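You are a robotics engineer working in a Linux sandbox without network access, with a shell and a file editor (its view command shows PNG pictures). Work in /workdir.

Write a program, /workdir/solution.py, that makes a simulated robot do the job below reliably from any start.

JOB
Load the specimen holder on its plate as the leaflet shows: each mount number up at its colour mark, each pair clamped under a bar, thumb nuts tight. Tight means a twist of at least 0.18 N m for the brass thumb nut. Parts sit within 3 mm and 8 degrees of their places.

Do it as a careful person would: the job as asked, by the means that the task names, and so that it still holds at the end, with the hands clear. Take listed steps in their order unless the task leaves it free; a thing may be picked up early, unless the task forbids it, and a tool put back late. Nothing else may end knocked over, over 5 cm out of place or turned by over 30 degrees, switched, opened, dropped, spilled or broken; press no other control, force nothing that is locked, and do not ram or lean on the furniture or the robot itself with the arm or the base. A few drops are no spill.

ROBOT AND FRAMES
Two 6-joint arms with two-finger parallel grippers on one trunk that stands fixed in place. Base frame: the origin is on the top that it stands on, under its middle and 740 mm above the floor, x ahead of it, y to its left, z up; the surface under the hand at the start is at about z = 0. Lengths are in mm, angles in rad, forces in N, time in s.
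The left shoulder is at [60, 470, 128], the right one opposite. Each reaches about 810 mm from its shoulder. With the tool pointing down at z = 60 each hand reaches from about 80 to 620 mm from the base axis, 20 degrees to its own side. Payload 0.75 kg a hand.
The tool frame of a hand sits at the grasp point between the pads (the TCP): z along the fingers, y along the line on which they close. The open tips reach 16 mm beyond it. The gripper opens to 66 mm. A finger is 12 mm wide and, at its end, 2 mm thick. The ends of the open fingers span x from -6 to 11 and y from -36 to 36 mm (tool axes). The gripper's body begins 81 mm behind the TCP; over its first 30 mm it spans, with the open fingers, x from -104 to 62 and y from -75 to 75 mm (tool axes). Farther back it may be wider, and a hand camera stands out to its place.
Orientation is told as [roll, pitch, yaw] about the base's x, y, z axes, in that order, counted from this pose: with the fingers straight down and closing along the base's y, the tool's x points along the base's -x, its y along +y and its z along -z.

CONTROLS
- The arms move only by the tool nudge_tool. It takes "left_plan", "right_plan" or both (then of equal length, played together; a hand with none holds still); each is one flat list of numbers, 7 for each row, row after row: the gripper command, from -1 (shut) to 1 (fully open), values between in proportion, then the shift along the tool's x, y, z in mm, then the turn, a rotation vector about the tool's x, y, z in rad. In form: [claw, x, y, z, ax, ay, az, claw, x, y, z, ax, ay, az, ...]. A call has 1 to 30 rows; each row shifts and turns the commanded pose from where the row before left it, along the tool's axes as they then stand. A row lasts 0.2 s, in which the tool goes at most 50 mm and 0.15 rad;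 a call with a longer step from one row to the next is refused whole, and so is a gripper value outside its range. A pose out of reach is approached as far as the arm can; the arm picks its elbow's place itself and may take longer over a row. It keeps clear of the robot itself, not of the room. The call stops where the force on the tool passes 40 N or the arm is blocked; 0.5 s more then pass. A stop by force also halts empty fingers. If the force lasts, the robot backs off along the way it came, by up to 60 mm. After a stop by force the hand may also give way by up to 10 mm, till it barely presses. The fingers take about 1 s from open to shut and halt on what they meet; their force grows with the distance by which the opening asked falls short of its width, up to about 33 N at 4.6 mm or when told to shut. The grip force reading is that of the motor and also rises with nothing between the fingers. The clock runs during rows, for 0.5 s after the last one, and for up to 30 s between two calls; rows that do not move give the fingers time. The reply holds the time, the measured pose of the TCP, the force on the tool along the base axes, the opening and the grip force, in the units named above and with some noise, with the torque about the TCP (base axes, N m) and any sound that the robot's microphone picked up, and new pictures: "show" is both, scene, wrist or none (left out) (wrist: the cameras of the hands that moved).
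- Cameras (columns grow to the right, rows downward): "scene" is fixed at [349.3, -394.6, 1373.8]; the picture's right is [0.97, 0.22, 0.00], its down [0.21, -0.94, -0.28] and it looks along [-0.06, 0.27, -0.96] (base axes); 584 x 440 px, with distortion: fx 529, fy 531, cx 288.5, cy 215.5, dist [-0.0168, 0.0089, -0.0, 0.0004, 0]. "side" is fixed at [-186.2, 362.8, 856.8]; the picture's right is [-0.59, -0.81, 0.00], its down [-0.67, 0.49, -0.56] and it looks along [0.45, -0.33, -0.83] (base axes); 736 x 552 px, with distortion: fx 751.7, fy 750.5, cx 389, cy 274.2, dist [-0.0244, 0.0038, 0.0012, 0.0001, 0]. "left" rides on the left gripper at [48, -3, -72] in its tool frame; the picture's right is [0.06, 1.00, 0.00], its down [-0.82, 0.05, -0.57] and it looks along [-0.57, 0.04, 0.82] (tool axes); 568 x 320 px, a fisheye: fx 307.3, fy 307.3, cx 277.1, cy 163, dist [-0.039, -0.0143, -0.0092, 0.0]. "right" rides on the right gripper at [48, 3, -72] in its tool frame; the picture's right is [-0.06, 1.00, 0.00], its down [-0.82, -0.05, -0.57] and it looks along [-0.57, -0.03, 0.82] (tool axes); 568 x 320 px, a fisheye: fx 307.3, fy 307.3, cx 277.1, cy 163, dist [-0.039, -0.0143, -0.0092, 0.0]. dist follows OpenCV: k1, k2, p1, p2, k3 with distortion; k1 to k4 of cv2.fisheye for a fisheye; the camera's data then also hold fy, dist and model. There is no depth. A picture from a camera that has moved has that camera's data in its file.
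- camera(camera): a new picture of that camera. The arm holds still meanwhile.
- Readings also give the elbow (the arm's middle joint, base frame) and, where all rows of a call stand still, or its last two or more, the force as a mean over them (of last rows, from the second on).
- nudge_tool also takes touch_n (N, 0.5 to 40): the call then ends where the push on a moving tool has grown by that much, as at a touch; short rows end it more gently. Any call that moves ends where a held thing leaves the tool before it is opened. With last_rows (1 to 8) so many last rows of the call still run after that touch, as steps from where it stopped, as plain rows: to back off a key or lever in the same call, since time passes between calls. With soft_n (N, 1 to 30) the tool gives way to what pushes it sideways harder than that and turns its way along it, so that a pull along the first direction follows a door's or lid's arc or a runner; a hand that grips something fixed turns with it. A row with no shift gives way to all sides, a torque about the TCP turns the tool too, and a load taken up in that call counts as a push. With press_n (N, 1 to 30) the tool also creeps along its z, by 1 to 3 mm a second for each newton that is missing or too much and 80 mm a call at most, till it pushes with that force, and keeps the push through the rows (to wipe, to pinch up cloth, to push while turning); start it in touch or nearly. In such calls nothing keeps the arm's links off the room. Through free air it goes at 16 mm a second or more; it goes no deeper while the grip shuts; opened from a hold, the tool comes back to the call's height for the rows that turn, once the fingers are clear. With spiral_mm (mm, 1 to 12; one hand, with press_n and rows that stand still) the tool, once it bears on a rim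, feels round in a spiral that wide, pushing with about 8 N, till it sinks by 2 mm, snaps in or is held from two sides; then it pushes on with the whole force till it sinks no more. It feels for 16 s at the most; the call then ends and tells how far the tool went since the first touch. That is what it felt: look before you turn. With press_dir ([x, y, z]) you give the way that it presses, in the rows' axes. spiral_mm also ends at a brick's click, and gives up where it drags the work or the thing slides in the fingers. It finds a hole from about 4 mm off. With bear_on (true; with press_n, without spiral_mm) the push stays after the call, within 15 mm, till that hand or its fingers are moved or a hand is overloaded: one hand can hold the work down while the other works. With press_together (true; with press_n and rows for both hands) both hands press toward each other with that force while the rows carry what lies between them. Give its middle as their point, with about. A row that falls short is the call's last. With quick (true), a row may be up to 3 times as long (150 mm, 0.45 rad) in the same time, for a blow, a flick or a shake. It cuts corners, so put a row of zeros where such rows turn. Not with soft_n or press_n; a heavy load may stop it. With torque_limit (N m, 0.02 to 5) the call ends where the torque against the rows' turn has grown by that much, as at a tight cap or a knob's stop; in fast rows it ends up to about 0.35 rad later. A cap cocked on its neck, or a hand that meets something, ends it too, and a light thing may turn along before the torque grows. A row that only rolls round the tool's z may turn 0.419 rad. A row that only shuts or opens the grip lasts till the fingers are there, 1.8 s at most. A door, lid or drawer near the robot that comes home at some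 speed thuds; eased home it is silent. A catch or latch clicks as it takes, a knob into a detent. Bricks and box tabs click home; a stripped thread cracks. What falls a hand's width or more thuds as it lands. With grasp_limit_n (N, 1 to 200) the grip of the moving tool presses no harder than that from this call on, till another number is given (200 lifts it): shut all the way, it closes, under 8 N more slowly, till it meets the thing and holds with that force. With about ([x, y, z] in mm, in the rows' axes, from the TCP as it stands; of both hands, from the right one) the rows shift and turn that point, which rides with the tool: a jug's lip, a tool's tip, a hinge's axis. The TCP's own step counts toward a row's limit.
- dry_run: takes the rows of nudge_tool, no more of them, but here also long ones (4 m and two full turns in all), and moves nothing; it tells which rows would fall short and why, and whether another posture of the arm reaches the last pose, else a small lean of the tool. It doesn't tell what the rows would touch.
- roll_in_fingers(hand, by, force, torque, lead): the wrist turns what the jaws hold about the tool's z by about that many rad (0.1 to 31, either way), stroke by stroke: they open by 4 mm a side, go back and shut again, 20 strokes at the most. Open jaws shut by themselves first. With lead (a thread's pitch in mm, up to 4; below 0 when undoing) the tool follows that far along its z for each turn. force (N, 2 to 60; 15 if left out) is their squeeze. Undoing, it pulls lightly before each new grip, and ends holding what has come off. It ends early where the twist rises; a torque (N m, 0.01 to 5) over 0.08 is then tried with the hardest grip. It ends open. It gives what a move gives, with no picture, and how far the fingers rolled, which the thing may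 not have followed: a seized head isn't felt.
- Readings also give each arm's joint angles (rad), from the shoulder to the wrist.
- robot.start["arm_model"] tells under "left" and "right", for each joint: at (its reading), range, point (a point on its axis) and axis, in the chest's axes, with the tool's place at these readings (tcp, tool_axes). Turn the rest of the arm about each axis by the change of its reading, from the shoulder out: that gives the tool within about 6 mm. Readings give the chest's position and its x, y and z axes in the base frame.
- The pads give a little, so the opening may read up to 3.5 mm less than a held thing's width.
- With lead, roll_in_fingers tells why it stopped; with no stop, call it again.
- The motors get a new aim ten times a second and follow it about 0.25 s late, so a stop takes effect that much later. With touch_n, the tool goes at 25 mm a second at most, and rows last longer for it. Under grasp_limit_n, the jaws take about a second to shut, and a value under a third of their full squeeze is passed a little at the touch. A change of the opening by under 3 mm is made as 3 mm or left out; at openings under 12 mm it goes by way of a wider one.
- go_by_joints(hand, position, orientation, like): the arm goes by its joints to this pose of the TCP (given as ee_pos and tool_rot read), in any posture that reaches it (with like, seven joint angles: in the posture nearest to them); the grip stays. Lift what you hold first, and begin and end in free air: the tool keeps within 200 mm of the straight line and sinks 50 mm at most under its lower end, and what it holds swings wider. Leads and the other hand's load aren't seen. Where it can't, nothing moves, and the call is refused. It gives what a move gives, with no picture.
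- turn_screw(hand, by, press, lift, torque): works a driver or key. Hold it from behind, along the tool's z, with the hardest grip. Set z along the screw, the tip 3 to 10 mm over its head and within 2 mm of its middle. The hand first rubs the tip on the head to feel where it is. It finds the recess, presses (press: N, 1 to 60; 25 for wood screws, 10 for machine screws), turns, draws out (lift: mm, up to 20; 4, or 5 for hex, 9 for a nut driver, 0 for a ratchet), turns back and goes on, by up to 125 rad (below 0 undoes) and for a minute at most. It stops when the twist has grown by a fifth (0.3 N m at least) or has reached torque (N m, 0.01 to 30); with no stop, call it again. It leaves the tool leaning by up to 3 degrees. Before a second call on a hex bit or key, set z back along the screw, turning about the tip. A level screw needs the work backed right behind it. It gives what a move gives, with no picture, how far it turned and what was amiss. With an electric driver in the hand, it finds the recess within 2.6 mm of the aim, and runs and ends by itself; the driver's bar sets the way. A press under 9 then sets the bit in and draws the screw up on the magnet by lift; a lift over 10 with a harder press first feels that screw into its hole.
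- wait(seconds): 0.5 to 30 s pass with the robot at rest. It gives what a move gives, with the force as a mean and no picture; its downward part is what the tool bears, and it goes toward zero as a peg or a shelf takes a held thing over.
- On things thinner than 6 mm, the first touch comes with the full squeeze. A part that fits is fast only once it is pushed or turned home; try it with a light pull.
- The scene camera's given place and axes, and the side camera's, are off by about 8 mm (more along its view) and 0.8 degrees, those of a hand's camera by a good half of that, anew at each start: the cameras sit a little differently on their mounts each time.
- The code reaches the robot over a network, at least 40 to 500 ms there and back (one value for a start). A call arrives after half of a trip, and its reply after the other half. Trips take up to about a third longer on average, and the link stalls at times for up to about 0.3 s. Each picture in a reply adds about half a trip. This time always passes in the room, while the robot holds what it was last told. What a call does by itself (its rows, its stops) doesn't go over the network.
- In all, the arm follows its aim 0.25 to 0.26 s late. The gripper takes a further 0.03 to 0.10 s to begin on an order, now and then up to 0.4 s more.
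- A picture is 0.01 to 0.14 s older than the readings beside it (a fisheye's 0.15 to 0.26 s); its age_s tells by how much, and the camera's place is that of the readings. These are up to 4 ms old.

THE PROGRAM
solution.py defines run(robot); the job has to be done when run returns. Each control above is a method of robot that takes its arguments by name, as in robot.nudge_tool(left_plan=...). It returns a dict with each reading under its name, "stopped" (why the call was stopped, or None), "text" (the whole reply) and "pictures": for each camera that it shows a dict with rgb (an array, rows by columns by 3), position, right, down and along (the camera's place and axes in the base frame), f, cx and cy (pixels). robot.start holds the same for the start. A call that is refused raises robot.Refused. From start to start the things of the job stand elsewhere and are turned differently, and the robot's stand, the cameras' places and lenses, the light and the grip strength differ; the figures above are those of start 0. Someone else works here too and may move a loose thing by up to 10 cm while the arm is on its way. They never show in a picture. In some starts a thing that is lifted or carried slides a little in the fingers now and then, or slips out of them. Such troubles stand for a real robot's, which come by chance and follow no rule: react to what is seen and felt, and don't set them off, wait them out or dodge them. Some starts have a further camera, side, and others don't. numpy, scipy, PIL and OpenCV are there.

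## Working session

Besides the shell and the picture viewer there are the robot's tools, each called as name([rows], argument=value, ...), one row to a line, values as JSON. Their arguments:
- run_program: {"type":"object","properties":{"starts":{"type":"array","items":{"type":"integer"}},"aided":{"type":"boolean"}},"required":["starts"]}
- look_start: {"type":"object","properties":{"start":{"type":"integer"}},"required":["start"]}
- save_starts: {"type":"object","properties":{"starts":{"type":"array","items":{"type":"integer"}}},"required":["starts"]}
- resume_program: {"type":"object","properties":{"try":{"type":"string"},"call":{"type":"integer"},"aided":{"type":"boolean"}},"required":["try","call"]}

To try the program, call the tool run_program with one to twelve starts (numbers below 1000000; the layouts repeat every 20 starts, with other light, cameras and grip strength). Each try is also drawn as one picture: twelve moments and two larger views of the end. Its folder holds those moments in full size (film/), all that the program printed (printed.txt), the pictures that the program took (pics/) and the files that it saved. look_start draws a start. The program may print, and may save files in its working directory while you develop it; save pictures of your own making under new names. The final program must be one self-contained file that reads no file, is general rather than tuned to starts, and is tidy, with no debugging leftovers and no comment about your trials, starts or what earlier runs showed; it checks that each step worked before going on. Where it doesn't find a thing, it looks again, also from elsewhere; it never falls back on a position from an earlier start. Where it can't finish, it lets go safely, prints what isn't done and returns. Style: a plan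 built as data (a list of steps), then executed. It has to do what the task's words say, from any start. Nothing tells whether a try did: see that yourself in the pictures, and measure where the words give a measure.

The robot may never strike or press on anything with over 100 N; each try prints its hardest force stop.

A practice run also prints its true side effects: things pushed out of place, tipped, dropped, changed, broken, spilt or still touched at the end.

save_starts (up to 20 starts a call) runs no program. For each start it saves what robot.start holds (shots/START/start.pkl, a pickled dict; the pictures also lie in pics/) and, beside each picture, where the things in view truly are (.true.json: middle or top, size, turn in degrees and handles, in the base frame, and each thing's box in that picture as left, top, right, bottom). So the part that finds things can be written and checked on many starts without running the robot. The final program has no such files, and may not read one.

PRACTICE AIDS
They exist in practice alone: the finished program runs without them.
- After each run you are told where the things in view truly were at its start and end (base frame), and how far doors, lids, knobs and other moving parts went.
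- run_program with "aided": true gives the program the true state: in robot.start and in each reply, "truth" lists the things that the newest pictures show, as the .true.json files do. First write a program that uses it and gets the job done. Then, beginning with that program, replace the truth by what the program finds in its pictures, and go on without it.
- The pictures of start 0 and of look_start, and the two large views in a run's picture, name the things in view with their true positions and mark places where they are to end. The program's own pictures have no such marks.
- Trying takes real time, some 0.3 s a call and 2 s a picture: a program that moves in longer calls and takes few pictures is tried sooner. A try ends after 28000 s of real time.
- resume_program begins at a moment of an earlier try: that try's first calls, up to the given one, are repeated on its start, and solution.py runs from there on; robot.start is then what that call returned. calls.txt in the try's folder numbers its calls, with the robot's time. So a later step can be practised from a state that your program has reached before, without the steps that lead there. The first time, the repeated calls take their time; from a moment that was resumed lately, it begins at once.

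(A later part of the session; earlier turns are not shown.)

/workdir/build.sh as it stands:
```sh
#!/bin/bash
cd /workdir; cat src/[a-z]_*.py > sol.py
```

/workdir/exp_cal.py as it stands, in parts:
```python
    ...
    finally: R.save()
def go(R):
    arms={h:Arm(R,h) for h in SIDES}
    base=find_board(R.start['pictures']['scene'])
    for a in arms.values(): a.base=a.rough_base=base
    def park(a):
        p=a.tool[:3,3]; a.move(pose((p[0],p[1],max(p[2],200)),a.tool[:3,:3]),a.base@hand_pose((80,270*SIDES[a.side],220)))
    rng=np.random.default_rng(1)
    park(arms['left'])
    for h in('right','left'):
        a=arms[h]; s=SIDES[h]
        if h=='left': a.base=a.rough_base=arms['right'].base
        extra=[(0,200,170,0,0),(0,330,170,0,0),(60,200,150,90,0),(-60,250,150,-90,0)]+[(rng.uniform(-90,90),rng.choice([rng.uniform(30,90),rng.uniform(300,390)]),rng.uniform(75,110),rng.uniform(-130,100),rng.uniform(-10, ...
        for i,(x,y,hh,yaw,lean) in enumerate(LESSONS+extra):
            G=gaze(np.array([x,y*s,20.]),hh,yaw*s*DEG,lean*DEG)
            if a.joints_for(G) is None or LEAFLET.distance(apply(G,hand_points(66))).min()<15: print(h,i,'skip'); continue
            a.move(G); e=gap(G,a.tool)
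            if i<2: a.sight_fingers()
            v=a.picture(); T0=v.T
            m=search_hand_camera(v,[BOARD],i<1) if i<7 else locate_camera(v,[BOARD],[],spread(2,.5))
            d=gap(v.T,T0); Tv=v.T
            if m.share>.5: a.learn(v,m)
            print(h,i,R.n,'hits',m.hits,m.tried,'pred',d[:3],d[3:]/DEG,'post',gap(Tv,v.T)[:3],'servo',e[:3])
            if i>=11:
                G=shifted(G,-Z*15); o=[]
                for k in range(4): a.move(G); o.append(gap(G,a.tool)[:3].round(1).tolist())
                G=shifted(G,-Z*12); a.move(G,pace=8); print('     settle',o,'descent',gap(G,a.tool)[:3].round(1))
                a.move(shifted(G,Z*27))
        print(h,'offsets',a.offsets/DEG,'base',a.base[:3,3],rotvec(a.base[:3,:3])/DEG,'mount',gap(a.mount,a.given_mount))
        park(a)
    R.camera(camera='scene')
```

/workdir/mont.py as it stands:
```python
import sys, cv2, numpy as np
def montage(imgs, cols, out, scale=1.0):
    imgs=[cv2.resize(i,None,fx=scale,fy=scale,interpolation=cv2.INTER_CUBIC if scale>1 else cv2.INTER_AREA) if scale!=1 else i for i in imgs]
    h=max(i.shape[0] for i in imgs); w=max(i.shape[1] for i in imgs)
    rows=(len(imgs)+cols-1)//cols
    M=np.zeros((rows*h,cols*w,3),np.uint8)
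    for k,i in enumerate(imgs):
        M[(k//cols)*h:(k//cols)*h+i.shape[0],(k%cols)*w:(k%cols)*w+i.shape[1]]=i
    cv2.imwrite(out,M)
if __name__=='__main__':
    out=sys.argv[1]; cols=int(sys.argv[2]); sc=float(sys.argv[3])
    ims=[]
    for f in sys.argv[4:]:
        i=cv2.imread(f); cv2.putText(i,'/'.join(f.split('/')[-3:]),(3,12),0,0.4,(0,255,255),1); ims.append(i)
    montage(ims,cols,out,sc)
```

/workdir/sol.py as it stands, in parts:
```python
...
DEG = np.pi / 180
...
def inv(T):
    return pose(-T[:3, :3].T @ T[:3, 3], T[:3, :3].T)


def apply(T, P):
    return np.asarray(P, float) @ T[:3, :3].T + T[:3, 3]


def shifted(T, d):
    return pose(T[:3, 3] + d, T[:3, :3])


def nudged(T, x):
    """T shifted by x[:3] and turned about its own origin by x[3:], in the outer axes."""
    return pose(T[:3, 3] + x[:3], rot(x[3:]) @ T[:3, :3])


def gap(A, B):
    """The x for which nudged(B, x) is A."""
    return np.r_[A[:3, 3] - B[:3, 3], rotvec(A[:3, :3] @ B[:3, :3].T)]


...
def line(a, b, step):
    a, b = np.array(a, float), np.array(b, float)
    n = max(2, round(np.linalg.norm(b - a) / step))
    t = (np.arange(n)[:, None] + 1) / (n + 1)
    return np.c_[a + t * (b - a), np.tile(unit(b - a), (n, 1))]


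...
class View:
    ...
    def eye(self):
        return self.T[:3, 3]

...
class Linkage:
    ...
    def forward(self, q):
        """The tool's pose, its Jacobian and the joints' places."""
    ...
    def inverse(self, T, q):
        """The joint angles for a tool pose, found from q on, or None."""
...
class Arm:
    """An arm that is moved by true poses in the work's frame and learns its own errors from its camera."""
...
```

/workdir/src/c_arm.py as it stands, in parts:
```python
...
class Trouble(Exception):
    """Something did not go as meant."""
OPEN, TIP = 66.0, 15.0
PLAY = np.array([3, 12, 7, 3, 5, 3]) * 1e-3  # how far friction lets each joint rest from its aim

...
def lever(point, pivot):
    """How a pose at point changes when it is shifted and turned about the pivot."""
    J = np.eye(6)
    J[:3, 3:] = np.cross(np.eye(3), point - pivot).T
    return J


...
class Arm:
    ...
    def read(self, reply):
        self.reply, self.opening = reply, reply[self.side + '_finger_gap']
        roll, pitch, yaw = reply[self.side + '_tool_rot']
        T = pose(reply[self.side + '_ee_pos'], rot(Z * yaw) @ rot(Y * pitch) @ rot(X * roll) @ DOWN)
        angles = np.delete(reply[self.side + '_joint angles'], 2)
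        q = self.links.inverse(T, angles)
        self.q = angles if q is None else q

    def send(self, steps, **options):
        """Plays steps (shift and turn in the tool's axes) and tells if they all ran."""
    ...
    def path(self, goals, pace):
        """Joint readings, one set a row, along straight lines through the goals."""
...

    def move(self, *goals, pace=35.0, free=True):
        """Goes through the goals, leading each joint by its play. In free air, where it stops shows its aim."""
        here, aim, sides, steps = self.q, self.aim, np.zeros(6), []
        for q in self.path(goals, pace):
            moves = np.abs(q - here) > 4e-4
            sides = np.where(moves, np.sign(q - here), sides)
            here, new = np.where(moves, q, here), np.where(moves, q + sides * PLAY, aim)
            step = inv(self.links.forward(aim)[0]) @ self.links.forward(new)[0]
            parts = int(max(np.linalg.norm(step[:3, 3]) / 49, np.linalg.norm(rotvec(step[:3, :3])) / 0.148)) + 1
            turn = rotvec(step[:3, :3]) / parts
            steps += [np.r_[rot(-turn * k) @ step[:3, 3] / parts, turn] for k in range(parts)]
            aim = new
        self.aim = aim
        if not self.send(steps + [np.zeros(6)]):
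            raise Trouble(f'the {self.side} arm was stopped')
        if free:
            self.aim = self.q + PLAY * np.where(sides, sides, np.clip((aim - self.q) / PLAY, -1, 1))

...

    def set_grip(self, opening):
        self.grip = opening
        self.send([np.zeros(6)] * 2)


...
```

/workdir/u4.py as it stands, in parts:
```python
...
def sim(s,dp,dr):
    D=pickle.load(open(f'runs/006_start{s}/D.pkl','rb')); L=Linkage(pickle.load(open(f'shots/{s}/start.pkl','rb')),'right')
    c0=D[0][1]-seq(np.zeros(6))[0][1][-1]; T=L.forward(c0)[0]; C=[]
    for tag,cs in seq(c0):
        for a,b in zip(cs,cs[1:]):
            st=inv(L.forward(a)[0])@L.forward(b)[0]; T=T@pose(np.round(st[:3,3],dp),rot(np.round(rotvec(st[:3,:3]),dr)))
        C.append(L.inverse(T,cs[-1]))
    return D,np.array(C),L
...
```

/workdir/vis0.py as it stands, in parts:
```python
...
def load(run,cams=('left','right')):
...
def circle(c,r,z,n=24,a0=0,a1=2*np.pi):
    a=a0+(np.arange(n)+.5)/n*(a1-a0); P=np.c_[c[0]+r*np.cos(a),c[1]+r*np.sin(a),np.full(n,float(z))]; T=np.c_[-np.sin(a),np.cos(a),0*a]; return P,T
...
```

```bash
cd /workdir; sed -i 's|rot(np.round(rotvec(st\[:3,:3\]),dr))|rot(np.round(rotvec(st[:3,:3])/dr)*dr)|; s|for dp,dr in(.*|for dp,dr in((1,1e-9),(1,.1*DEG),(1,.01*DEG),(1,.02*DEG),(1,.05*DEG),(1,1e-4),(1,2e-4),(1,5e-4)):|' u4.py; python3 u4.py
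```

```text
3 1 1e-09 [-0.98 18.47 -8.08  0.28 14.45  2.52] [1.49 3.25 4.57 1.78 4.36 3.09]
3 1 0.0017453292519943296 [ 19.31  34.33 -30.7  -51.25  41.78 -29.85] [ 4.36 16.71 25.81 10.06 32.9  27.6 ]
3 1 0.00017453292519943296 [ 0.22 14.59 -1.74 -2.74  6.23  4.79] [1.51 2.96 4.48 1.69 3.76 3.02]
3 1 0.00034906585039886593 [-3.53 18.08 -7.78  6.8  14.53  2.61] [1.82 3.56 5.89 3.17 5.43 5.86]
3 1 0.0008726646259971648 [ -2.05 -21.74  56.33   5.03 -66.89   3.63] [ 3.43 13.39 20.64  8.71 26.7   6.04]
3 1 0.0001 [-0.69 17.3  -6.2  -0.39 12.02  3.88] [1.49 3.56 4.85 1.73 5.2  3.72]
3 1 0.0002 [-1.71 17.12 -5.93  1.97 11.94 -2.73] [1.64 3.51 4.77 2.62 4.95 3.75]
3 1 0.0005 [ -4.59  11.57   3.09   8.88   0.16 -17.43] [ 5.72  4.33  7.97 13.31  9.15 13.75]
14 1 1e-09 [ 3.77  9.94  9.29 -1.76 -1.42  3.59] [1.48 2.43 3.46 3.04 3.9  3.17]
14 1 0.0017453292519943296 [ 12.4   17.43  -0.52 -23.09   6.39  14.02] [ 1.39 14.59 23.32  3.26 30.53  4.22]
14 1 0.00017453292519943296 [ 2.98 16.08 -0.61  0.4  10.84  2.42] [1.06 1.92 2.89 1.99 2.61 2.55]
14 1 0.00034906585039886593 [  4.21   2.58  21.3   -3.2  -16.51   1.55] [2.46 2.01 3.09 5.54 3.01 3.32]
14 1 0.0008726646259971648 [  8.33 -26.76  69.09 -14.52 -77.04   9.98] [ 2.54 16.94 27.21  6.33 36.1   5.34]
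14 1 0.0001 [ 4.16  9.65  9.76 -2.65 -1.93  3.96] [1.5  2.34 3.37 3.1  3.69 2.65]
14 1 0.0002 [ 2.58  7.13 13.8   0.84 -7.12  1.41] [1.62 2.72 3.74 3.55 4.47 2.59]
14 1 0.0005 [ -1.49  33.86 -29.24  11.3   46.25  -7.58] [ 4.86  7.45 12.79 11.74 15.07 10.84]
```

```bash
cd /workdir; cat > u5.py <<'E'
from u4 import *
W=np.full((2*300,6*290,3),255,np.uint8)
for row,s in enumerate((3,14)):
    D,C,L=sim(s,1,.01*DEG); Q=np.array([(d[2]+d[3])/2 for d in D]); tags=np.array([d[0] for d in D])
    for tag in('B','B2','C','D','E'):
        k=np.where(tags==tag)[0]; e=(C-Q)[k]*1e3
        ce=np.array([gap(L.forward(C[i])[0],L.forward(D[i][2])[0])[:3] for i in k])@rot(Z*1.04)
        print(s,tag,'mean',e.mean(0),'sd',e.std(0),'rad/tan/z sd',ce.std(0))
    A=np.where((tags=='A'))[0][1:]
    for j in range(6):
        sc=130/(PLAY[j]*1e3*2+10); ox,oy=145+290*j,150+300*row
        cv2.line(W,(ox-140,oy),(ox+140,oy),(200,200,200)); cv2.line(W,(ox,oy-140),(ox,oy+140),(200,200,200))
        for k in(-10,-5,5,10): cv2.line(W,(int(ox+k*sc),oy-140),(int(ox+k*sc),oy+140),(215,240,215)); cv2.line(W,(ox-140,int(oy+k*sc)),(ox+140,int(oy+k*sc)),(215,240,215))
        for i in A:
            x=(C[i,j]-Q[i-1,j])*1e3; y=(C[i,j]-Q[i,j])*1e3
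            cv2.circle(W,(int(ox+x*sc),int(oy-y*sc)),2,(0,0,200) if C[i,j]>C[i-1,j] else (200,0,0),-1)
cv2.imwrite('v/m.png',W)
E
python3 u5.py
```

```text
3 B mean [-1.11  0.97 -6.45 -5.13  4.2   2.61] sd [1.1  4.85 4.43 1.32 3.64 2.14] rad/tan/z sd [0.75 0.46 2.26]
3 B2 mean [-1.43  1.35 -5.14 -5.24  3.58  3.38] sd [1.18 2.29 3.74 1.29 2.94 2.25] rad/tan/z sd [0.82 0.6  1.22]
3 C mean [-0.4  15.4  -1.55 -2.77  6.95  2.85] sd [1.72 2.31 3.01 1.98 2.4  2.04] rad/tan/z sd [0.54 0.74 0.97]
3 D mean [ 0.26 14.79 -1.63 -2.49  5.67  6.23] sd [1.57 3.45 5.28 1.56 3.94 2.76] rad/tan/z sd [1.01 0.77 1.29]
3 E mean [ 0.29 14.78 -3.76 -3.47  6.14  3.74] sd [0.8  2.36 3.18 1.35 4.29 2.37] rad/tan/z sd [0.57 0.41 0.89]
14 B mean [ 1.53  1.62 -4.83 -1.72  7.25  0.7 ] sd [0.59 4.63 1.96 1.06 2.86 1.92] rad/tan/z sd [0.64 0.36 2.4 ]
14 B2 mean [ 1.19  1.69 -4.97 -2.11  7.47 -0.2 ] sd [1.06 1.9  1.68 1.28 2.34 2.73] rad/tan/z sd [0.5  0.48 0.78]
14 C mean [ 2.26 16.46 -0.39  1.24 11.36  2.78] sd [0.64 1.83 2.23 1.87 1.64 2.8 ] rad/tan/z sd [0.38 0.47 0.57]
14 D mean [ 3.02 15.89 -0.18  0.81 10.4   2.94] sd [1.02 2.18 3.13 1.73 2.77 2.33] rad/tan/z sd [0.54 0.47 0.8 ]
14 E mean [ 3.66 15.77 -2.05 -1.03 11.43  1.36] sd [0.9  1.36 2.26 1.38 2.1  1.62] rad/tan/z sd [0.49 0.42 0.46]
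```

View /workdir/v/m.png

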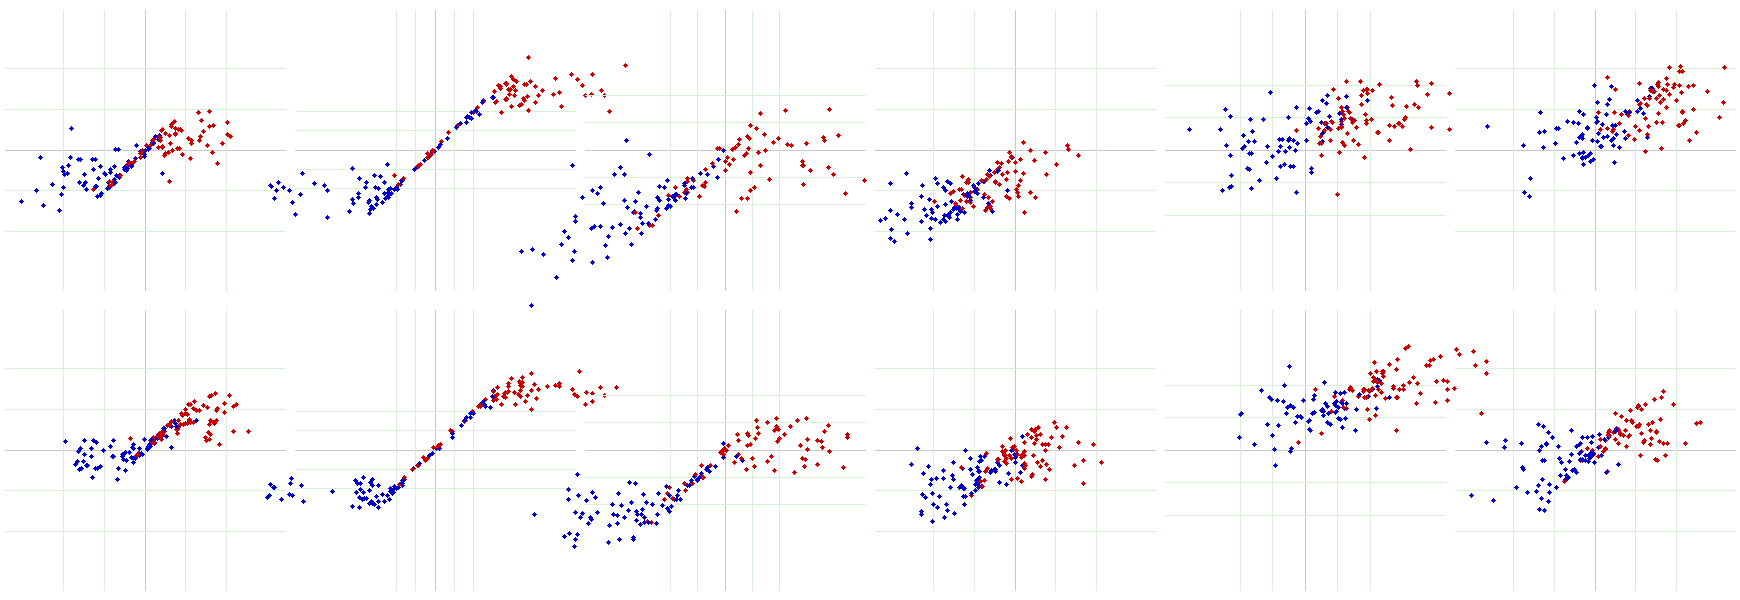

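```bash
cd /workdir; python3 - <<'E'
s=open('src/c_arm.py').read()
a=s.index('    def move(self'); b=s.index('    def set_grip')
s=s[:a]+'''    def drive(self, joints, trust=0.5):
        """Sends the joints through these readings, a row each, and leads every joint that moves by its play.

        In free air, where the joints come to rest shows where they are aimed; trust weighs that.
        """
        here, sides, aimed, steps = self.q, np.zeros(6), self.links.forward(self.aim)[0], []
        for q in joints:
            moves = np.abs(q - here) > 5e-4
            here, sides = np.where(moves, q, here), np.where(moves, np.sign(q - here), sides)
            self.aim = here + sides * PLAY
            goal = self.links.forward(self.aim)[0]
            way = gap(goal, aimed)
            for left in range(int(max(np.linalg.norm(way[:3]) / 49, np.linalg.norm(way[3:]) / 0.148)) + 1, 0, -1):
                step = gap(inv(aimed) @ goal, np.eye(4)) / left
                steps.append(np.round(step / GRAIN) * GRAIN)
                aimed = aimed @ nudged(np.eye(4), steps[-1])
        if not self.send(steps + [np.zeros(6)]):
            raise Trouble(f'the {self.side} arm was stopped')
        self.aim = self.aim + trust * np.abs(sides) * (self.q - here)

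    def move(self, *goals, pace=35.0, trust=None):
        joints = self.path(goals, pace)
        far = np.linalg.norm(goals[-1][:3, 3] - self.tool[:3, 3])
        self.drive(joints, min(0.5 + far / 200, 1) if trust is None else trust)

    def settle(self, goal, within=1.2):
        """Corrects the tool's pose a few times, till it is that near the goal, and tells if it is."""
        for attempt in range(5):
            miss = gap(goal, self.tool)
            if np.linalg.norm(miss[:3]) < within and np.linalg.norm(miss[3:]) < 1.2 * DEG:
                return True
            if attempt < 4:
                self.move(goal)
        return False

    def lower(self, point, target):
        """Brings a point that rides with the tool onto a target a little below it.

        The wrist lines it up and the shoulder alone lowers it, since each joint that moves adds scatter.
        """
        shoulder, wrist = 1, [3, 4]
        for attempt in range(10):
            tool, J, _ = self.links.forward(self.q + self.offsets)
            p = apply(tool, point)
            J = (lever(p, tool[:3, 3]) @ J)[:3, [shoulder] + wrist]
            turns = np.linalg.solve(J, apply(inv(self.base), target) - p)
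            off = np.linalg.norm(J[:, 1:] * turns[1:], axis=0) > 0.3 + 0.03 * attempt
            if not off.any():
                break
            self.drive([self.q + (turns[1:] * off) @ np.eye(6)[wrist]], 0.6)
        self.drive([self.q + t * turns[0] * np.eye(6)[shoulder] for t in (0.25, 0.5, 0.75, 1)], 0)

'''+s[b:]
s=s.replace("PLAY = np.array([3, 12, 7, 3, 5, 3]) * 1e-3  # how far friction lets each joint rest from its aim","PLAY = np.array([2, 12, 6, 2, 3.5, 2.5]) * 1e-3  # how far friction lets each joint rest from its aim\nGRAIN = np.repeat([0.1, 0.01 * DEG], 3)  # the smallest steps that a row holds")
open('src/c_arm.py','w').write(s)
s=open('exp_cal.py').read()
a=s.index("            if i>=11:"); b=s.index("        print(h,'offsets'")
s=s[:a]+'''            if i>=11 and h=='right' and type(R).__name__!='Replay':
                G=shifted(G,-Z*15); n=R.n; a.move(G); o=gap(G,a.tool)[:3].round(1); a.settle(G,1.5); n1=R.n; e1=gap(G,a.tool)[:3].round(1)
                t=G[:3,3]-Z*7; a.lower(np.zeros(3),t); e2=(t-a.tool[:3,3]).round(1); n2=R.n
                G=shifted(G,-Z*17); a.move(G,pace=5); print('     servo',o,'settle',n1-n,e1,'lower',n2-n1,e2,'descent',gap(G,a.tool).round(3)*[1,1,1,57,57,57])
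                a.move(shifted(G,Z*32))
'''+s[b:]
s=s.replace("print(h,i,R.n,'hits'","out(h,i,R.n,'hits'").replace("print('     servo'","out('     servo'").replace("print(h,'offsets'","out(h,'offsets'").replace("def go(R):","F=open('out.txt','w')\ndef out(*a): print(*a,file=F,flush=True)\ndef go(R):")
s=s.replace("for _ in range(12)]","for _ in range(12 if h=='right' else 20)]")
open('exp_cal.py','w').write(s)
E
./build.sh; cp exp_cal.py solution.py
```

```text
(no output)
```

run_program(starts=[3,15,16], aided=true)

```text
start 3: the program ran to its end; ended at 427 s after 231 calls; force stops 0; side effects: none; picture: runs/007_start3/film.png
truly, at the start (base frame, mm): six-place holder disc middle [320.0, 160.0, 41.0], turned -90.0 degrees; red bolt section mount middle [264.0, -168.0, 23.0], turned -166.0 degrees; red bolt section mount middle [427.0, -307.0, 23.0], turned 118.0 degrees; mount clamp bar middle [265.0, 300.0, 25.0], turned -90.0 degrees; green bolt section mount middle [359.0, -206.0, 23.0], turned 12.0 degrees; green bolt section mount middle [305.0, -309.0, 23.0], turned -115.0 degrees; mount clamp bar middle [320.0, 300.0, 25.0], turned -90.0 degrees; black bolt section mount middle [366.0, -157.0, 23.0], turned -7.0 degrees; black bolt section mount middle [296.0, -226.0, 23.0], turned -77.0 degrees; mount clamp bar middle [375.0, 300.0, 25.0], turned -90.0 degrees; brass thumb nut middle [214.0, -372.0, 20.0], turned -61.0 degrees; brass thumb nut middle [336.0, -393.0, 20.0], turned 100.0 degrees; brass thumb nut middle [409.0, -448.0, 13.0], turned -2.0 degrees; loading plate middle [320.0, -35.0, 26.0], turned -90.0 degrees; specimen holder work board middle [310.0, -35.0, 10.0], turned -90.0 degrees; specimen holder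 leaflet middle [545.0, -35.0, 133.0], turned -90.0 degrees
truly, at the end (base frame, mm): six-place holder disc middle [320.0, 160.0, 41.0], turned -90.0 degrees; red bolt section mount middle [264.0, -168.0, 23.0], turned -166.0 degrees; red bolt section mount middle [427.0, -307.0, 23.0], turned 118.0 degrees; mount clamp bar middle [265.0, 300.0, 25.0], turned -90.0 degrees; green bolt section mount middle [359.0, -206.0, 23.0], turned 12.0 degrees; green bolt section mount middle [305.0, -309.0, 23.0], turned -115.0 degrees; mount clamp bar middle [320.0, 300.0, 25.0], turned -90.0 degrees; black bolt section mount middle [366.0, -157.0, 23.0], turned -7.0 degrees; black bolt section mount middle [296.0, -226.0, 23.0], turned -77.0 degrees; mount clamp bar middle [375.0, 300.0, 25.0], turned -90.0 degrees; brass thumb nut middle [214.0, -372.0, 20.0], turned -61.0 degrees; brass thumb nut middle [336.0, -393.0, 20.0], turned 100.0 degrees; brass thumb nut middle [409.0, -448.0, 13.0], turned -2.0 degrees; orange cloth middle [279.0, -532.0, 22.0], its own corners [[346.0, -505.0, 17.0], [326.0, -617.0, 22.0], [333.0, -561.0, 52.0], [242.0, -446.0, 1.0]], 22% lying open; loading plate middle [320.0, -35.0, 26.0], turned -90.0 degrees; specimen holder work board middle [310.0, -35.0, 10.0], turned -90.0 degrees
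left 4 skip
left 22 skip

start 15: the program ran to its end; ended at 376 s after 210 calls; force stops 0; side effects: none; picture: runs/007_start15/film.png
truly, at the start (base frame, mm): six-place holder disc middle [320.0, 160.0, 41.0], turned -90.0 degrees; red bolt section mount middle [274.0, -155.0, 23.0], turned -137.0 degrees; red bolt section mount middle [452.0, -320.0, 17.0], turned -116.0 degrees; mount clamp bar middle [265.0, 300.0, 25.0], turned -90.0 degrees; green bolt section mount middle [360.0, -235.0, 23.0], turned -90.0 degrees; green bolt section mount middle [301.0, -290.0, 23.0], turned -141.0 degrees; mount clamp bar middle [320.0, 300.0, 25.0], turned -90.0 degrees; black bolt section mount middle [364.0, -186.0, 23.0], turned -94.0 degrees; black bolt section mount middle [296.0, -229.0, 23.0], turned 134.0 degrees; mount clamp bar middle [375.0, 300.0, 25.0], turned -90.0 degrees; brass thumb nut middle [271.0, -383.0, 20.0], turned 97.0 degrees; brass thumb nut middle [320.0, -365.0, 20.0], turned -90.0 degrees; brass thumb nut middle [451.0, -434.0, 10.0], turned -88.0 degrees; loading plate middle [320.0, -35.0, 26.0], turned -90.0 degrees; specimen holder work board middle [310.0, -35.0, 10.0], turned -90.0 degrees; specimen holder leaflet middle [545.0, -35.0, 133.0], turned -90.0 degrees
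truly, at the end (base frame, mm): six-place holder disc middle [320.0, 160.0, 41.0], turned -90.0 degrees; red bolt section mount middle [274.0, -155.0, 23.0], turned -137.0 degrees; red bolt section mount middle [452.0, -320.0, 17.0], turned -116.0 degrees; mount clamp bar middle [265.0, 300.0, 25.0], turned -90.0 degrees; green bolt section mount middle [360.0, -235.0, 23.0], turned -90.0 degrees; green bolt section mount middle [301.0, -290.0, 23.0], turned -141.0 degrees; mount clamp bar middle [320.0, 300.0, 25.0], turned -90.0 degrees; black bolt section mount middle [364.0, -186.0, 23.0], turned -94.0 degrees; black bolt section mount middle [296.0, -229.0, 23.0], turned 134.0 degrees; mount clamp bar middle [375.0, 300.0, 25.0], turned -90.0 degrees; brass thumb nut middle [271.0, -383.0, 20.0], turned 97.0 degrees; brass thumb nut middle [320.0, -365.0, 20.0], turned -90.0 degrees; brass thumb nut middle [451.0, -434.0, 10.0], turned -88.0 degrees; orange cloth middle [279.0, -532.0, 22.0], its own corners [[346.0, -505.0, 17.0], [326.0, -617.0, 22.0], [333.0, -561.0, 52.0], [242.0, -446.0, 1.0]], 22% lying open; loading plate middle [320.0, -35.0, 26.0], turned -90.0 degrees; specimen holder work board middle [310.0, -35.0, 10.0], turned -90.0 degrees
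left 4 skip
left 22 skip

start 16: the program ran to its end; ended at 408 s after 203 calls; force stops 0; side effects: none; picture: runs/007_start16/film.png
truly, at the start (base frame, mm): six-place holder disc middle [320.0, 260.0, 41.0], turned -90.0 degrees; red bolt section mount middle [250.0, -75.0, 23.0], turned 22.0 degrees; red bolt section mount middle [453.0, -228.0, 17.0], turned 38.0 degrees; mount clamp bar middle [265.0, 400.0, 25.0], turned -90.0 degrees; green bolt section mount middle [362.0, -156.0, 23.0], turned -21.0 degrees; green bolt section mount middle [300.0, -217.0, 23.0], turned 163.0 degrees; mount clamp bar middle [320.0, 400.0, 25.0], turned -90.0 degrees; black bolt section mount middle [360.0, -75.0, 23.0], turned -90.0 degrees; black bolt section mount middle [270.0, -135.0, 23.0], turned -90.0 degrees; mount clamp bar middle [375.0, 400.0, 25.0], turned -90.0 degrees; brass thumb nut middle [242.0, -268.0, 20.0], turned -78.0 degrees; brass thumb nut middle [329.0, -314.0, 20.0], turned 37.0 degrees; brass thumb nut middle [442.0, -350.0, 13.0], turned -167.0 degrees; orange cloth middle [279.0, -432.0, 22.0], its own corners [[346.0, -405.0, 17.0], [326.0, -517.0, 22.0], [333.0, -461.0, 52.0], [242.0, -346.0, 1.0]], 22% lying open; loading plate middle [320.0, 65.0, 26.0], turned -90.0 degrees; specimen holder work board middle [310.0, 65.0, 10.0], turned -90.0 degrees
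truly, at the end (base frame, mm): six-place holder disc middle [320.0, 260.0, 41.0], turned -90.0 degrees; red bolt section mount middle [250.0, -75.0, 23.0], turned 22.0 degrees; red bolt section mount middle [453.0, -228.0, 17.0], turned 38.0 degrees; mount clamp bar middle [265.0, 400.0, 25.0], turned -90.0 degrees; green bolt section mount middle [362.0, -156.0, 23.0], turned -21.0 degrees; green bolt section mount middle [300.0, -217.0, 23.0], turned 163.0 degrees; mount clamp bar middle [320.0, 400.0, 25.0], turned -90.0 degrees; black bolt section mount middle [360.0, -75.0, 23.0], turned -90.0 degrees; black bolt section mount middle [270.0, -135.0, 23.0], turned -90.0 degrees; mount clamp bar middle [375.0, 400.0, 25.0], turned -90.0 degrees; brass thumb nut middle [242.0, -268.0, 20.0], turned -78.0 degrees; brass thumb nut middle [329.0, -314.0, 20.0], turned 37.0 degrees; brass thumb nut middle [442.0, -350.0, 13.0], turned -167.0 degrees; orange cloth middle [279.0, -432.0, 22.0], its own corners [[346.0, -405.0, 17.0], [326.0, -517.0, 22.0], [333.0, -461.0, 52.0], [242.0, -346.0, 1.0]], 22% lying open; specimen holder work board middle [310.0, 65.0, 10.0], turned -90.0 degrees; loading plate middle [320.0, 65.0, 26.0], turned -90.0 degrees
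right 4 skip
right 14 skip
```

```bash
cd /workdir; grep -h servo.*settle runs/007_start{3,15}/out.txt | cut -c1-170; grep -v settle runs/007_start3/out.txt | cut -d' ' -f1- | sed 's/post.*//' 
```

```text
     servo [ 0.8 -0.  -1.4] settle 2 [0.8 0.4 0.4] lower 3 [-0.3  0.6  0.1] descent [-1.65  0.19  0.01  0.06 -0.11  0.4 ]
     servo [0.7 1.3 1.2] settle 2 [ 0.4 -1.3 -0.6] lower 7 [ 0.1 -1.3  1.6] descent [ 0.49  1.16 -0.49 -0.29  0.06  0.4 ]
     servo [-1.  -0.3 -1.6] settle 2 [0.5 0.1 0. ] lower 2 [ 0.4 -0.2 -1.1] descent [-2.16  0.06 -1.26 -0.06  0.    0.06]
     servo [-0.1 -1.1 -0.5] settle 1 [-0.1 -1.1 -0.5] lower 8 [-0.9 -0.8  2.9] descent [-1.92 -2.21  2.11 -0.23  0.06  0.11]
     servo [ 0.5 -0.  -1.9] settle 2 [-0.4  1.1  0.3] lower 11 [-0.4 -0.8 -0.9] descent [ 0.   -0.03 -0.87  0.    0.06  0.  ]
     servo [-1.4  0.5  2.3] settle 3 [-0.5 -0.   0.8] lower 3 [-0.7  0.9  0.3] descent [-0.89  1.45  0.12  0.17 -0.06 -0.29]
     servo [-0.4 -0.2  0.6] settle 1 [-0.4 -0.2  0.6] lower 1 [-0.1  0.9 -0.5] descent [ 0.53  0.39  0.59  0.06  0.17 -0.  ]
     servo [-1.  -0.4  1.6] settle 2 [-0.3 -0.9 -0.8] lower 3 [-0.4  0.3  2.8] descent [-2.07  0.47  0.2   0.06  0.23 -0.11]
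     servo [-0.5 -0.6 -1.2] settle 1 [-0.5 -0.6 -1.2] lower 2 [ 0.6 -0.2 -0.2] descent [ 1.53 -0.75 -0.51 -0.06  0.06 -0.17]
     servo [-1.5 -0.9 -0.2] settle 2 [ 0.2 -0.4  0.3] lower 4 [ 0.1  0.1 -1.4] descent [ 0.17  0.36 -1.39 -0.06 -0.06 -0.06]
     servo [ 0.9 -0.6  4.1] settle 3 [0.6 0.1 0.5] lower 11 [-0.2  2.3  0.2] descent [-0.57  2.19 -3.13 -0.    0.46 -0.11]
     servo [-1.8  0.2 -0.5] settle 2 [-0.6  0.  -1.2] lower 6 [0.7 0.1 0.1] descent [ 1.11 -0.48  0.04 -0.06 -0.17 -0.11]
     servo [ 0.6  0.  -0.2] settle 1 [ 0.6  0.  -0.2] lower 4 [ 0.5 -0.4  0.6] descent [ 0.29 -0.12 -0.25  0.17 -0.34  0.  ]
     servo [ 0.2 -0.8  2.2] settle 2 [-0.4 -0.3 -1.2] lower 1 [0.1 0.5 1.1] descent [ 0.37 -0.5  -1.64 -0.17 -0.   -0.06]
     servo [-1.3 -0.1 -0.8] settle 2 [ 0.3  0.5 -1.3] lower 7 [-0.3 -0.4 -0. ] descent [-0.28 -0.54  0.26  0.   -0.11  0.23]
     servo [-0.2  0.1 -1. ] settle 1 [-0.2  0.1 -1. ] lower 1 [0.3 0.  0.9] descent [ 0.09 -0.57  2.22  0.34 -0.34 -0.17]
     servo [-0.8 -0.3 -1.7] settle 3 [-0.1 -0.8 -0.8] lower 5 [ 0.3  1.  -1.8] descent [ 0.62  1.1  -0.15  0.51 -0.23 -0.11]
     servo [0.1 0.9 1. ] settle 1 [0.1 0.9 1. ] lower 4 [-0.   0.3  0.7] descent [-0.51  0.98  1.65  0.11 -0.11 -0.06]
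     servo [-0.3 -0.4 -0.8] settle 1 [-0.3 -0.4 -0.8] lower 1 [0.  0.6 0.2] descent [-0.53  0.15 -0.36  0.   -0.    0.23]
     servo [ 0.5 -0.1  1.1] settle 1 [ 0.5 -0.1  1.1] lower 4 [ 0.  -0.3  0.7] descent [-1.18 -0.1  -1.47 -0.06  0.34 -0.06]
     servo [-0.1  0.4  1. ] settle 1 [-0.1  0.4  1. ] lower 2 [-0.5 -0.3 -0.7] descent [ 0.68 -0.27 -0.6  -0.06 -0.11 -0.06]
     servo [-0.6 -0.1 -0.1] settle 1 [-0.6 -0.1 -0.1] lower 4 [-0.3  0.2  1. ] descent [-0.49  0.39 -0.65  0.17 -0.17  0.  ]
     servo [0.6 0.5 2.5] settle 2 [-0.1 -0.1 -1. ] lower 11 [0.1 0.  1.1] descent [-1.74 -0.16 -1.88 -0.    0.57 -0.23]
     servo [-0.5 -0.1  0.3] settle 1 [-0.5 -0.1  0.3] lower 2 [ 0.2  0.2 -0. ] descent [-0.69 -0.03 -0.47  0.06 -0.23 -0.  ]
right 0 4 hits 286 304 pred [-12.06  -4.42  -2.6 ] [ 1.31 -1.96 -0.51] 
right 1 7 hits 262 274 pred [ 3.25 -1.09  1.57] [0.17 1.08 0.03] 
right 2 10 hits 135 144 pred [-1.67  0.43 -0.58] [ 0.06 -0.08 -0.06] 
right 3 12 hits 61 65 pred [ 2.24 -0.24  0.08] [0.12 0.07 0.11] 
right 4 14 hits 76 76 pred [ 5.84  5.53 11.66] [0.02 0.04 0.04] 
right 5 16 hits 20 58 pred [ -9.07   8.34 -24.9 ] [ 3.31 12.95  6.78] 
right 6 18 hits 239 249 pred [ 1.62  0.52 -0.1 ] [ 0.02  0.24 -0.09] 
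right 7 20 hits 184 190 pred [-0.64 -0.43 -1.1 ] [-0.02 -0.22  0.1 ] 
right 8 22 hits 182 186 pred [-0.53  0.19 -1.41] [-0.02 -0.19  0.05] 
right 9 24 hits 89 95 pred [0.97 0.23 0.26] [ 0.12  0.19 -0.  ] 
right 10 27 hits 278 290 pred [ 1.04 -0.85  0.48] [-0.    0.23 -0.01] 
right 11 29 hits 74 78 pred [ 0.07 -0.28 -0.41] [-0.01  0.02 -0.13] 
right 12 38 hits 74 79 pred [ 0.18  0.04 -0.23] [-0.05  0.01  0.01] 
right 13 51 hits 144 151 pred [ 0.45  0.4  -0.41] [-0.11  0.1  -0.01] 
right 14 60 hits 146 154 pred [ 1.82 -0.7  -0.6 ] [0.1  0.48 0.01] 
right 15 74 hits 186 189 pred [ 0.99 -0.24 -0.26] [0.06 0.26 0.  ] 
right 16 91 hits 34 34 pred [ 0.04 -0.2   0.04] [-0.04 -0.01 -0.02] 
right 17 101 hits 111 113 pred [-1.24 -1.32 -0.63] [ 0.14 -0.12  0.08] 
right 18 107 hits 91 95 pred [ 1.06 -0.42 -0.64] [-0.03  0.13 -0.04] 
right 19 116 hits 111 125 pred [-1.35 -0.82 -0.06] [ 0.2  -0.17  0.01] 
right 20 123 hits 177 187 pred [ 1.17  0.69 -0.13] [-0.14  0.17 -0.13] 
right 21 134 hits 155 155 pred [0.45 0.37 0.27] [-0.06  0.13  0.01] 
right 22 152 hits 52 55 pred [ 0.16 -0.01  0.1 ] [0.07 0.03 0.03] 
right offsets [ 0.35 -0.2  -0.23 -0.68 -1.23  0.45] base [-324.29   36.22   -2.67] [-0.09  0.03 -0.25] mount [ 4.49 -2.92  4.24 -0.   -0.01 -0.  ]
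left 0 166 hits 238 244 pred [ 1.17 -3.07 -1.46] [ 1.53 -2.17  1.99] 
left 1 169 hits 261 269 pred [ 5.7  -0.6   1.79] [0.15 0.68 0.1 ] 
left 2 172 hits 131 142 pred [-2.07  1.74  0.01] [-0.66 -0.06 -0.27] 
left 3 174 hits 60 60 pred [ 1.15 -0.78 -0.31] [-0.06  0.28  0.11] 
left 5 176 hits 70 70 pred [-5.61  3.27  1.4 ] [-0.75 -0.84 -0.79] 
left 6 178 hits 221 228 pred [ 0.82  0.05 -0.85] [-0.    0.06  0.01] 
left 7 180 hits 153 154 pred [-0.89  1.11 -0.63] [-0.06 -0.16 -0.1 ] 
left 8 182 hits 114 115 pred [-0.67 -0.21 -0.48] [ 0.19 -0.05 -0.01] 
left 9 184 hits 93 93 pred [ 0.6  -0.11 -0.02] [-0.04  0.1   0.13] 
left 10 187 hits 279 285 pred [0.72 0.66 0.87] [0.08 0.31 0.14] 
left 11 189 hits 183 183 pred [ 1.61  0.28 -0.56] [-0.04  0.25  0.04] 
left 12 191 hits 187 187 pred [-0.76  0.61 -0.56] [-0.06 -0.11 -0.01] 
left 13 193 hits 107 107 pred [0.33 0.55 0.02] [0.   0.22 0.07] 
left 14 196 hits 130 136 pred [ 1.83 -0.2   0.21] [-0.08  0.35  0.05] 
left 15 199 hits 193 198 pred [ 0.   -1.22  0.38] [0.3  0.01 0.09] 
left 16 201 hits 178 199 pred [ 1.26 -0.24  0.48] [-0.08  0.28  0.06] 
left 17 204 hits 176 188 pred [-0.27 -0.36 -0.69] [ 0.03 -0.14  0.05] 
left 18 206 hits 156 156 pred [-0.46 -1.57 -0.01] [ 0.16 -0.04  0.2 ] 
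left 19 208 hits 52 52 pred [-0.14  0.48 -0.06] [-0.01  0.12 -0.01] 
left 20 210 hits 29 29 pred [-0.03 -0.24 -0.07] [ 0.02 -0.01 -0.01] 
left 21 212 hits 90 90 pred [-0.09 -0.62 -0.14] [ 0.08 -0.01  0.09] 
left 23 214 hits 131 134 pred [-0.58 -0.24 -0.17] [-0.09 -0.11  0.02] 
left 24 216 hits 52 52 pred [ 0.31 -0.16 -0.44] [ 0.06  0.13 -0.05] 
left 25 219 hits 43 43 pred [ 0.09 -0.2   0.02] [ 0.01 -0.03 -0.04] 
left 26 221 hits 38 38 pred [-0.26  0.1   0.03] [0.02 0.04 0.  ] 
left 27 223 hits 87 89 pred [-0.65 -1.7   0.11] [ 0.24 -0.05  0.24] 
left 28 225 hits 181 184 pred [ 0.91 -0.12 -0.14] [0.02 0.11 0.02] 
left 29 227 hits 47 47 pred [-0.08 -0.35 -0.21] [ 0.1  -0.01 -0.01] 
left 30 229 hits 92 98 pred [ 1.21 -0.06 -1.07] [-0.03  0.02  0.05] 
left offsets [ 0.15 -0.14 -0.07 -2.09  0.82  2.19] base [-322.52   35.01   -3.02] [ 0.18 -0.05 -0.55] mount [  4.97   0.63 -15.72  -0.     0.     0.  ]
```

```bash
cd /workdir; cat > u6.py <<'E'
from u1 import *
np.set_printoptions(precision=1,suppress=True,linewidth=200,floatmode='fixed',sign=' ')
log=pickle.load(open('runs/007_start3/log.pkl','rb'))
class R: start=log[0][2]
a=Arm(R,'right'); L=a.links; T=L.tool; c=L.at; q=L.at
for i,(n,k,r) in enumerate(log[1:],1):
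    if 'right_plan' not in k: continue
    rows=np.reshape(k['right_plan'],(-1,7))
    for w in rows: T=T@nudged(np.eye(4),w[1:])
    a.read(r); c1=L.inverse(T,a.q)
    if 38<i<51 or 74<i<90 or 135<i<151:
        print(i,len(rows),'dc',(c1-c)*1e3,'dq',(a.q-q)*1e3,'lag',(c1-a.q)*1e3)
    c,q=c1,a.q
E
python3 u6.py
```

```text
39 2 dc [  2.3  48.1  39.6   7.2 -58.1   2.4] dq [  3.8  28.2  42.8   2.5 -55.7   1.9] lag [ 9.8 17.0  0.1 -9.9  0.0 15.7]
40 2 dc [  1.0 -25.2 -13.1   1.0  -1.9   0.5] dq [ 5.1 -3.3 -3.6  4.0 -1.4  5.3] lag [  5.6  -4.9  -9.4 -12.9  -0.5  10.9]
41 2 dc [ -0.3  11.8   5.0 -10.3   4.3  -0.5] dq [ 0.1 -1.3  1.6 -5.9 -2.2  0.8] lag [  5.2   8.2  -6.0 -17.2   6.0   9.6]
42 2 dc [ 0.3 -1.2  1.5  2.3 -7.4  1.0] dq [-1.3  0.1  0.4  0.1 -5.0 -1.4] lag [  6.8   6.9  -4.9 -14.9   3.6  12.0]
43 2 dc [-1.4 -0.0  0.4  0.2  8.5 -1.5] dq [-3.5 -0.1 -0.7  1.2  2.5 -6.0] lag [  8.9   7.0  -3.8 -15.9   9.6  16.5]
44 2 dc [-3.5  0.1 -0.9  7.1 -3.6 -5.9] dq [ 0.2 -0.3  0.3 -0.0  0.0  0.2] lag [ 5.2  7.4 -5.0 -8.8  5.9 10.3]
45 2 dc [ 0.4 -0.3  0.3  2.2  0.0  0.3] dq [ 0.0  0.2  0.2 -0.0 -0.4  0.0] lag [ 5.6  6.9 -4.9 -6.6  6.4 10.6]
46 2 dc [ 0.3  0.2  0.2  2.1 -0.4  0.4] dq [ 2.3 -0.5  0.4 -0.1  0.1  2.3] lag [ 3.6  7.5 -5.1 -4.5  5.9  8.6]
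47 5 dc [ 1.5 41.4  0.7 -3.0  0.2  1.6] dq [ 1.0 37.9 -1.0  5.7 -2.7 -1.3] lag [  4.1  11.1  -3.3 -13.2   8.8  11.5]
48 4 dc [ -3.6 -22.6  42.8  -0.4 -66.3   4.7] dq [ -9.1 -12.5  41.9   1.3 -61.2   1.7] lag [  9.5   0.9  -2.4 -14.9   3.7  14.5]
49 3 dc [  8.3 -47.1 -86.7  -0.2 130.6  -8.8] dq [  5.2 -43.0 -76.0   0.7 125.7  -5.3] lag [ 12.6  -3.2 -13.1 -15.7   8.7  11.0]
50 20 dc [ -412.2   285.9  -223.8   113.7   -13.9 -1795.6] dq [ -402.2   279.3  -220.8   112.9   -14.6 -1791.3] lag [  2.6   3.4 -16.2 -14.8   9.3   6.6]
75 2 dc [ -1.8  43.7  25.3   5.3 -40.6  -3.8] dq [  0.0  18.8  21.6   4.5 -36.0 -12.9] lag [ 2.6 13.0  3.5 -4.3 -2.8  3.7]
76 2 dc [-0.2  2.0  0.7 -5.4 -2.1  9.2] dq [ 0.3  3.9  1.6 -7.8 -1.0 11.3] lag [ 2.1 11.1  2.5 -1.9 -3.8  1.6]
77 2 dc [  0.4 -11.8  -5.8   6.5  -3.6  -0.6] dq [  0.3   0.2   1.3   3.8 -11.1   1.3] lag [ 2.2 -0.9 -4.6  0.8  3.7 -0.2]
78 2 dc [ 0.2  0.1  1.6 -2.6  8.8  1.2] dq [ 2.4 -0.0  0.5  0.5  3.1  0.4] lag [ 0.0 -0.8 -3.5 -2.3  9.3  0.6]
79 2 dc [ 2.4 -0.1  0.7 -7.1 -4.1  0.4] dq [-0.2 -0.3  0.2  0.5  2.3 -0.3] lag [ 2.6 -0.6 -3.1 -9.9  3.0  1.3]
80 2 dc [-0.3 -0.4  0.2 -3.1  2.2 -0.4] dq [ 0.4 -0.8 -0.5 -8.8  2.1  1.4] lag [ 1.9 -0.1 -2.3 -4.2  3.1 -0.5]
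81 2 dc [ 0.3 -0.8 -0.8  5.0 -4.2  1.2] dq [-0.0  0.0  1.3  3.8 -1.7  1.1] lag [ 2.2 -0.9 -4.4 -2.9  0.5 -0.4]
82 2 dc [-0.0 -0.1  1.4 -1.4 -2.7  1.2] dq [ 0.0  0.0  0.0  0.0  0.0  0.0] lag [ 2.2 -1.0 -2.9 -4.3 -2.2  0.8]
83 2 dc [-0.1 -0.0  0.1  0.0 -1.9 -0.1] dq [-0.2  0.1 -0.5 -0.0  0.4 -0.2] lag [ 2.2 -1.2 -2.3 -4.3 -4.5  0.9]
84 2 dc [-0.2  0.1 -0.6 -0.0 -1.5 -0.2] dq [ 0.1  1.0 -2.2 -0.8 -7.3  0.1] lag [ 1.9 -2.0 -0.7 -3.5  1.4  0.5]
85 2 dc [ 0.2  1.0 -2.3 -0.9 12.5  0.2] dq [-0.1 -1.3  2.4  1.3  8.2 -2.3] lag [ 2.2  0.3 -5.3 -5.7  5.8  3.0]
86 2 dc [ -0.2  -1.3   2.4   1.4 -10.5  -2.4] dq [ 0.0 -0.5  0.4  0.1 -9.1  0.9] lag [ 2.0 -0.5 -3.3 -4.4  4.4 -0.3]
87 5 dc [-0.2 25.4  0.7  0.1  1.3  0.8] dq [ 0.5 12.6 -0.4 -1.8  1.2  1.4] lag [ 1.4 12.3 -2.2 -2.5  4.5 -0.9]
88 5 dc [ -4.9   2.9  35.7   6.6 -41.8  -7.1] dq [ -2.9   3.7  28.5   5.8 -37.5  -5.7] lag [-0.6 11.5  5.0 -1.6  0.2 -2.4]
89 3 dc [  2.6 -51.5 -76.4   1.2  99.1  -3.7] dq [ -0.1 -26.0 -59.1   3.5  95.2  -8.5] lag [  2.1 -14.0 -12.3  -4.0   4.1   2.5]
136 2 dc [ -5.9 -29.1 -16.5   4.9  11.3  -9.5] dq [ -4.5 -18.9  -3.7   3.0  14.6 -14.3] lag [  2.2 -10.7 -14.5 -17.2   8.3  11.4]
137 2 dc [  1.3  28.6  -1.5  -4.6 -10.4   7.8] dq [-0.6  8.9 -1.0 -0.7 -7.0  6.5] lag [  4.1   9.1 -15.0 -21.1   4.8  12.7]
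138 2 dc [ -0.5 -12.1   7.1   2.2  -5.2  -2.4] dq [ 0.1  0.6  0.0 -0.6 -8.6  0.4] lag [  3.5  -3.7  -7.9 -18.2   8.2  10.0]
139 2 dc [ 0.3  0.7 -0.2 -0.6  9.3  0.5] dq [ 0.1  0.5 -0.0  0.2  1.5  0.0] lag [  3.7  -3.5  -8.1 -19.0  16.0  10.4]
140 2 dc [-0.0  0.4  0.0  0.2  1.5 -0.1] dq [ -8.3  -1.9   1.0   4.4   5.8 -12.0] lag [ 11.9  -1.2  -9.1 -23.2  11.7  22.3]
141 2 dc [ -8.1  -2.0   1.0  12.5 -10.6 -11.6] dq [-4.9  0.7 -0.2  7.0 -6.8 -7.7] lag [  8.7  -3.8  -7.9 -17.7   7.9  18.4]
142 2 dc [-4.8  0.7 -0.2  6.0  8.4 -7.5] dq [-3.7 -0.6 -0.1  3.5  6.6 -5.1] lag [  7.6  -2.5  -8.0 -15.2   9.7  16.0]
143 2 dc [-3.6 -0.6 -0.1  6.0 -9.4 -4.9] dq [ -8.3   1.1  -0.8   9.2  -5.4 -13.0] lag [ 12.3  -4.2  -7.3 -18.4   5.7  24.1]
144 2 dc [ -8.5   1.0  -0.9   9.3   9.3 -13.1] dq [ -6.2  -1.5   0.6   9.6   5.9 -11.0] lag [ 10.0  -1.8  -8.8 -18.7   9.0  21.9]
145 2 dc [ -6.1  -1.5   0.4   7.0  -9.3 -10.8] dq [ -8.7   0.3  -0.2   9.4   0.2 -11.4] lag [ 12.6  -3.5  -8.1 -21.1  -0.4  22.4]
146 2 dc [ -8.5   0.3  -0.3   9.4  -1.5 -11.2] dq [ -7.7  -0.4   0.6   8.3  -6.6 -13.0] lag [ 11.8  -2.8  -9.0 -20.0   4.7  24.2]
147 2 dc [ -7.9  -0.5   0.4  10.0   9.0 -13.1] dq [-3.4  0.4 -0.3  9.6  0.2 -9.2] lag [  7.3  -3.7  -8.4 -19.6  13.5  20.3]
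148 5 dc [-4.2 41.4  0.1 -2.1 -4.9 -9.3] dq [-4.3 29.5  0.5 -2.7  3.2 -3.4] lag [  7.4   8.2  -8.8 -19.0   5.4  14.4]
149 5 dc [ 52.7 -25.0  42.9 -63.4 -61.5  82.8] dq [ 47.2 -11.6  33.2 -59.5 -57.2  75.0] lag [ 13.0  -5.2   0.9 -22.9   1.1  22.3]
150 3 dc [  7.2 -40.9 -86.6   5.4 126.9   5.8] dq [  8.2 -39.9 -69.0  -1.8 119.8  10.7] lag [ 11.9  -6.2 -16.7 -15.7   8.1  17.4]
```

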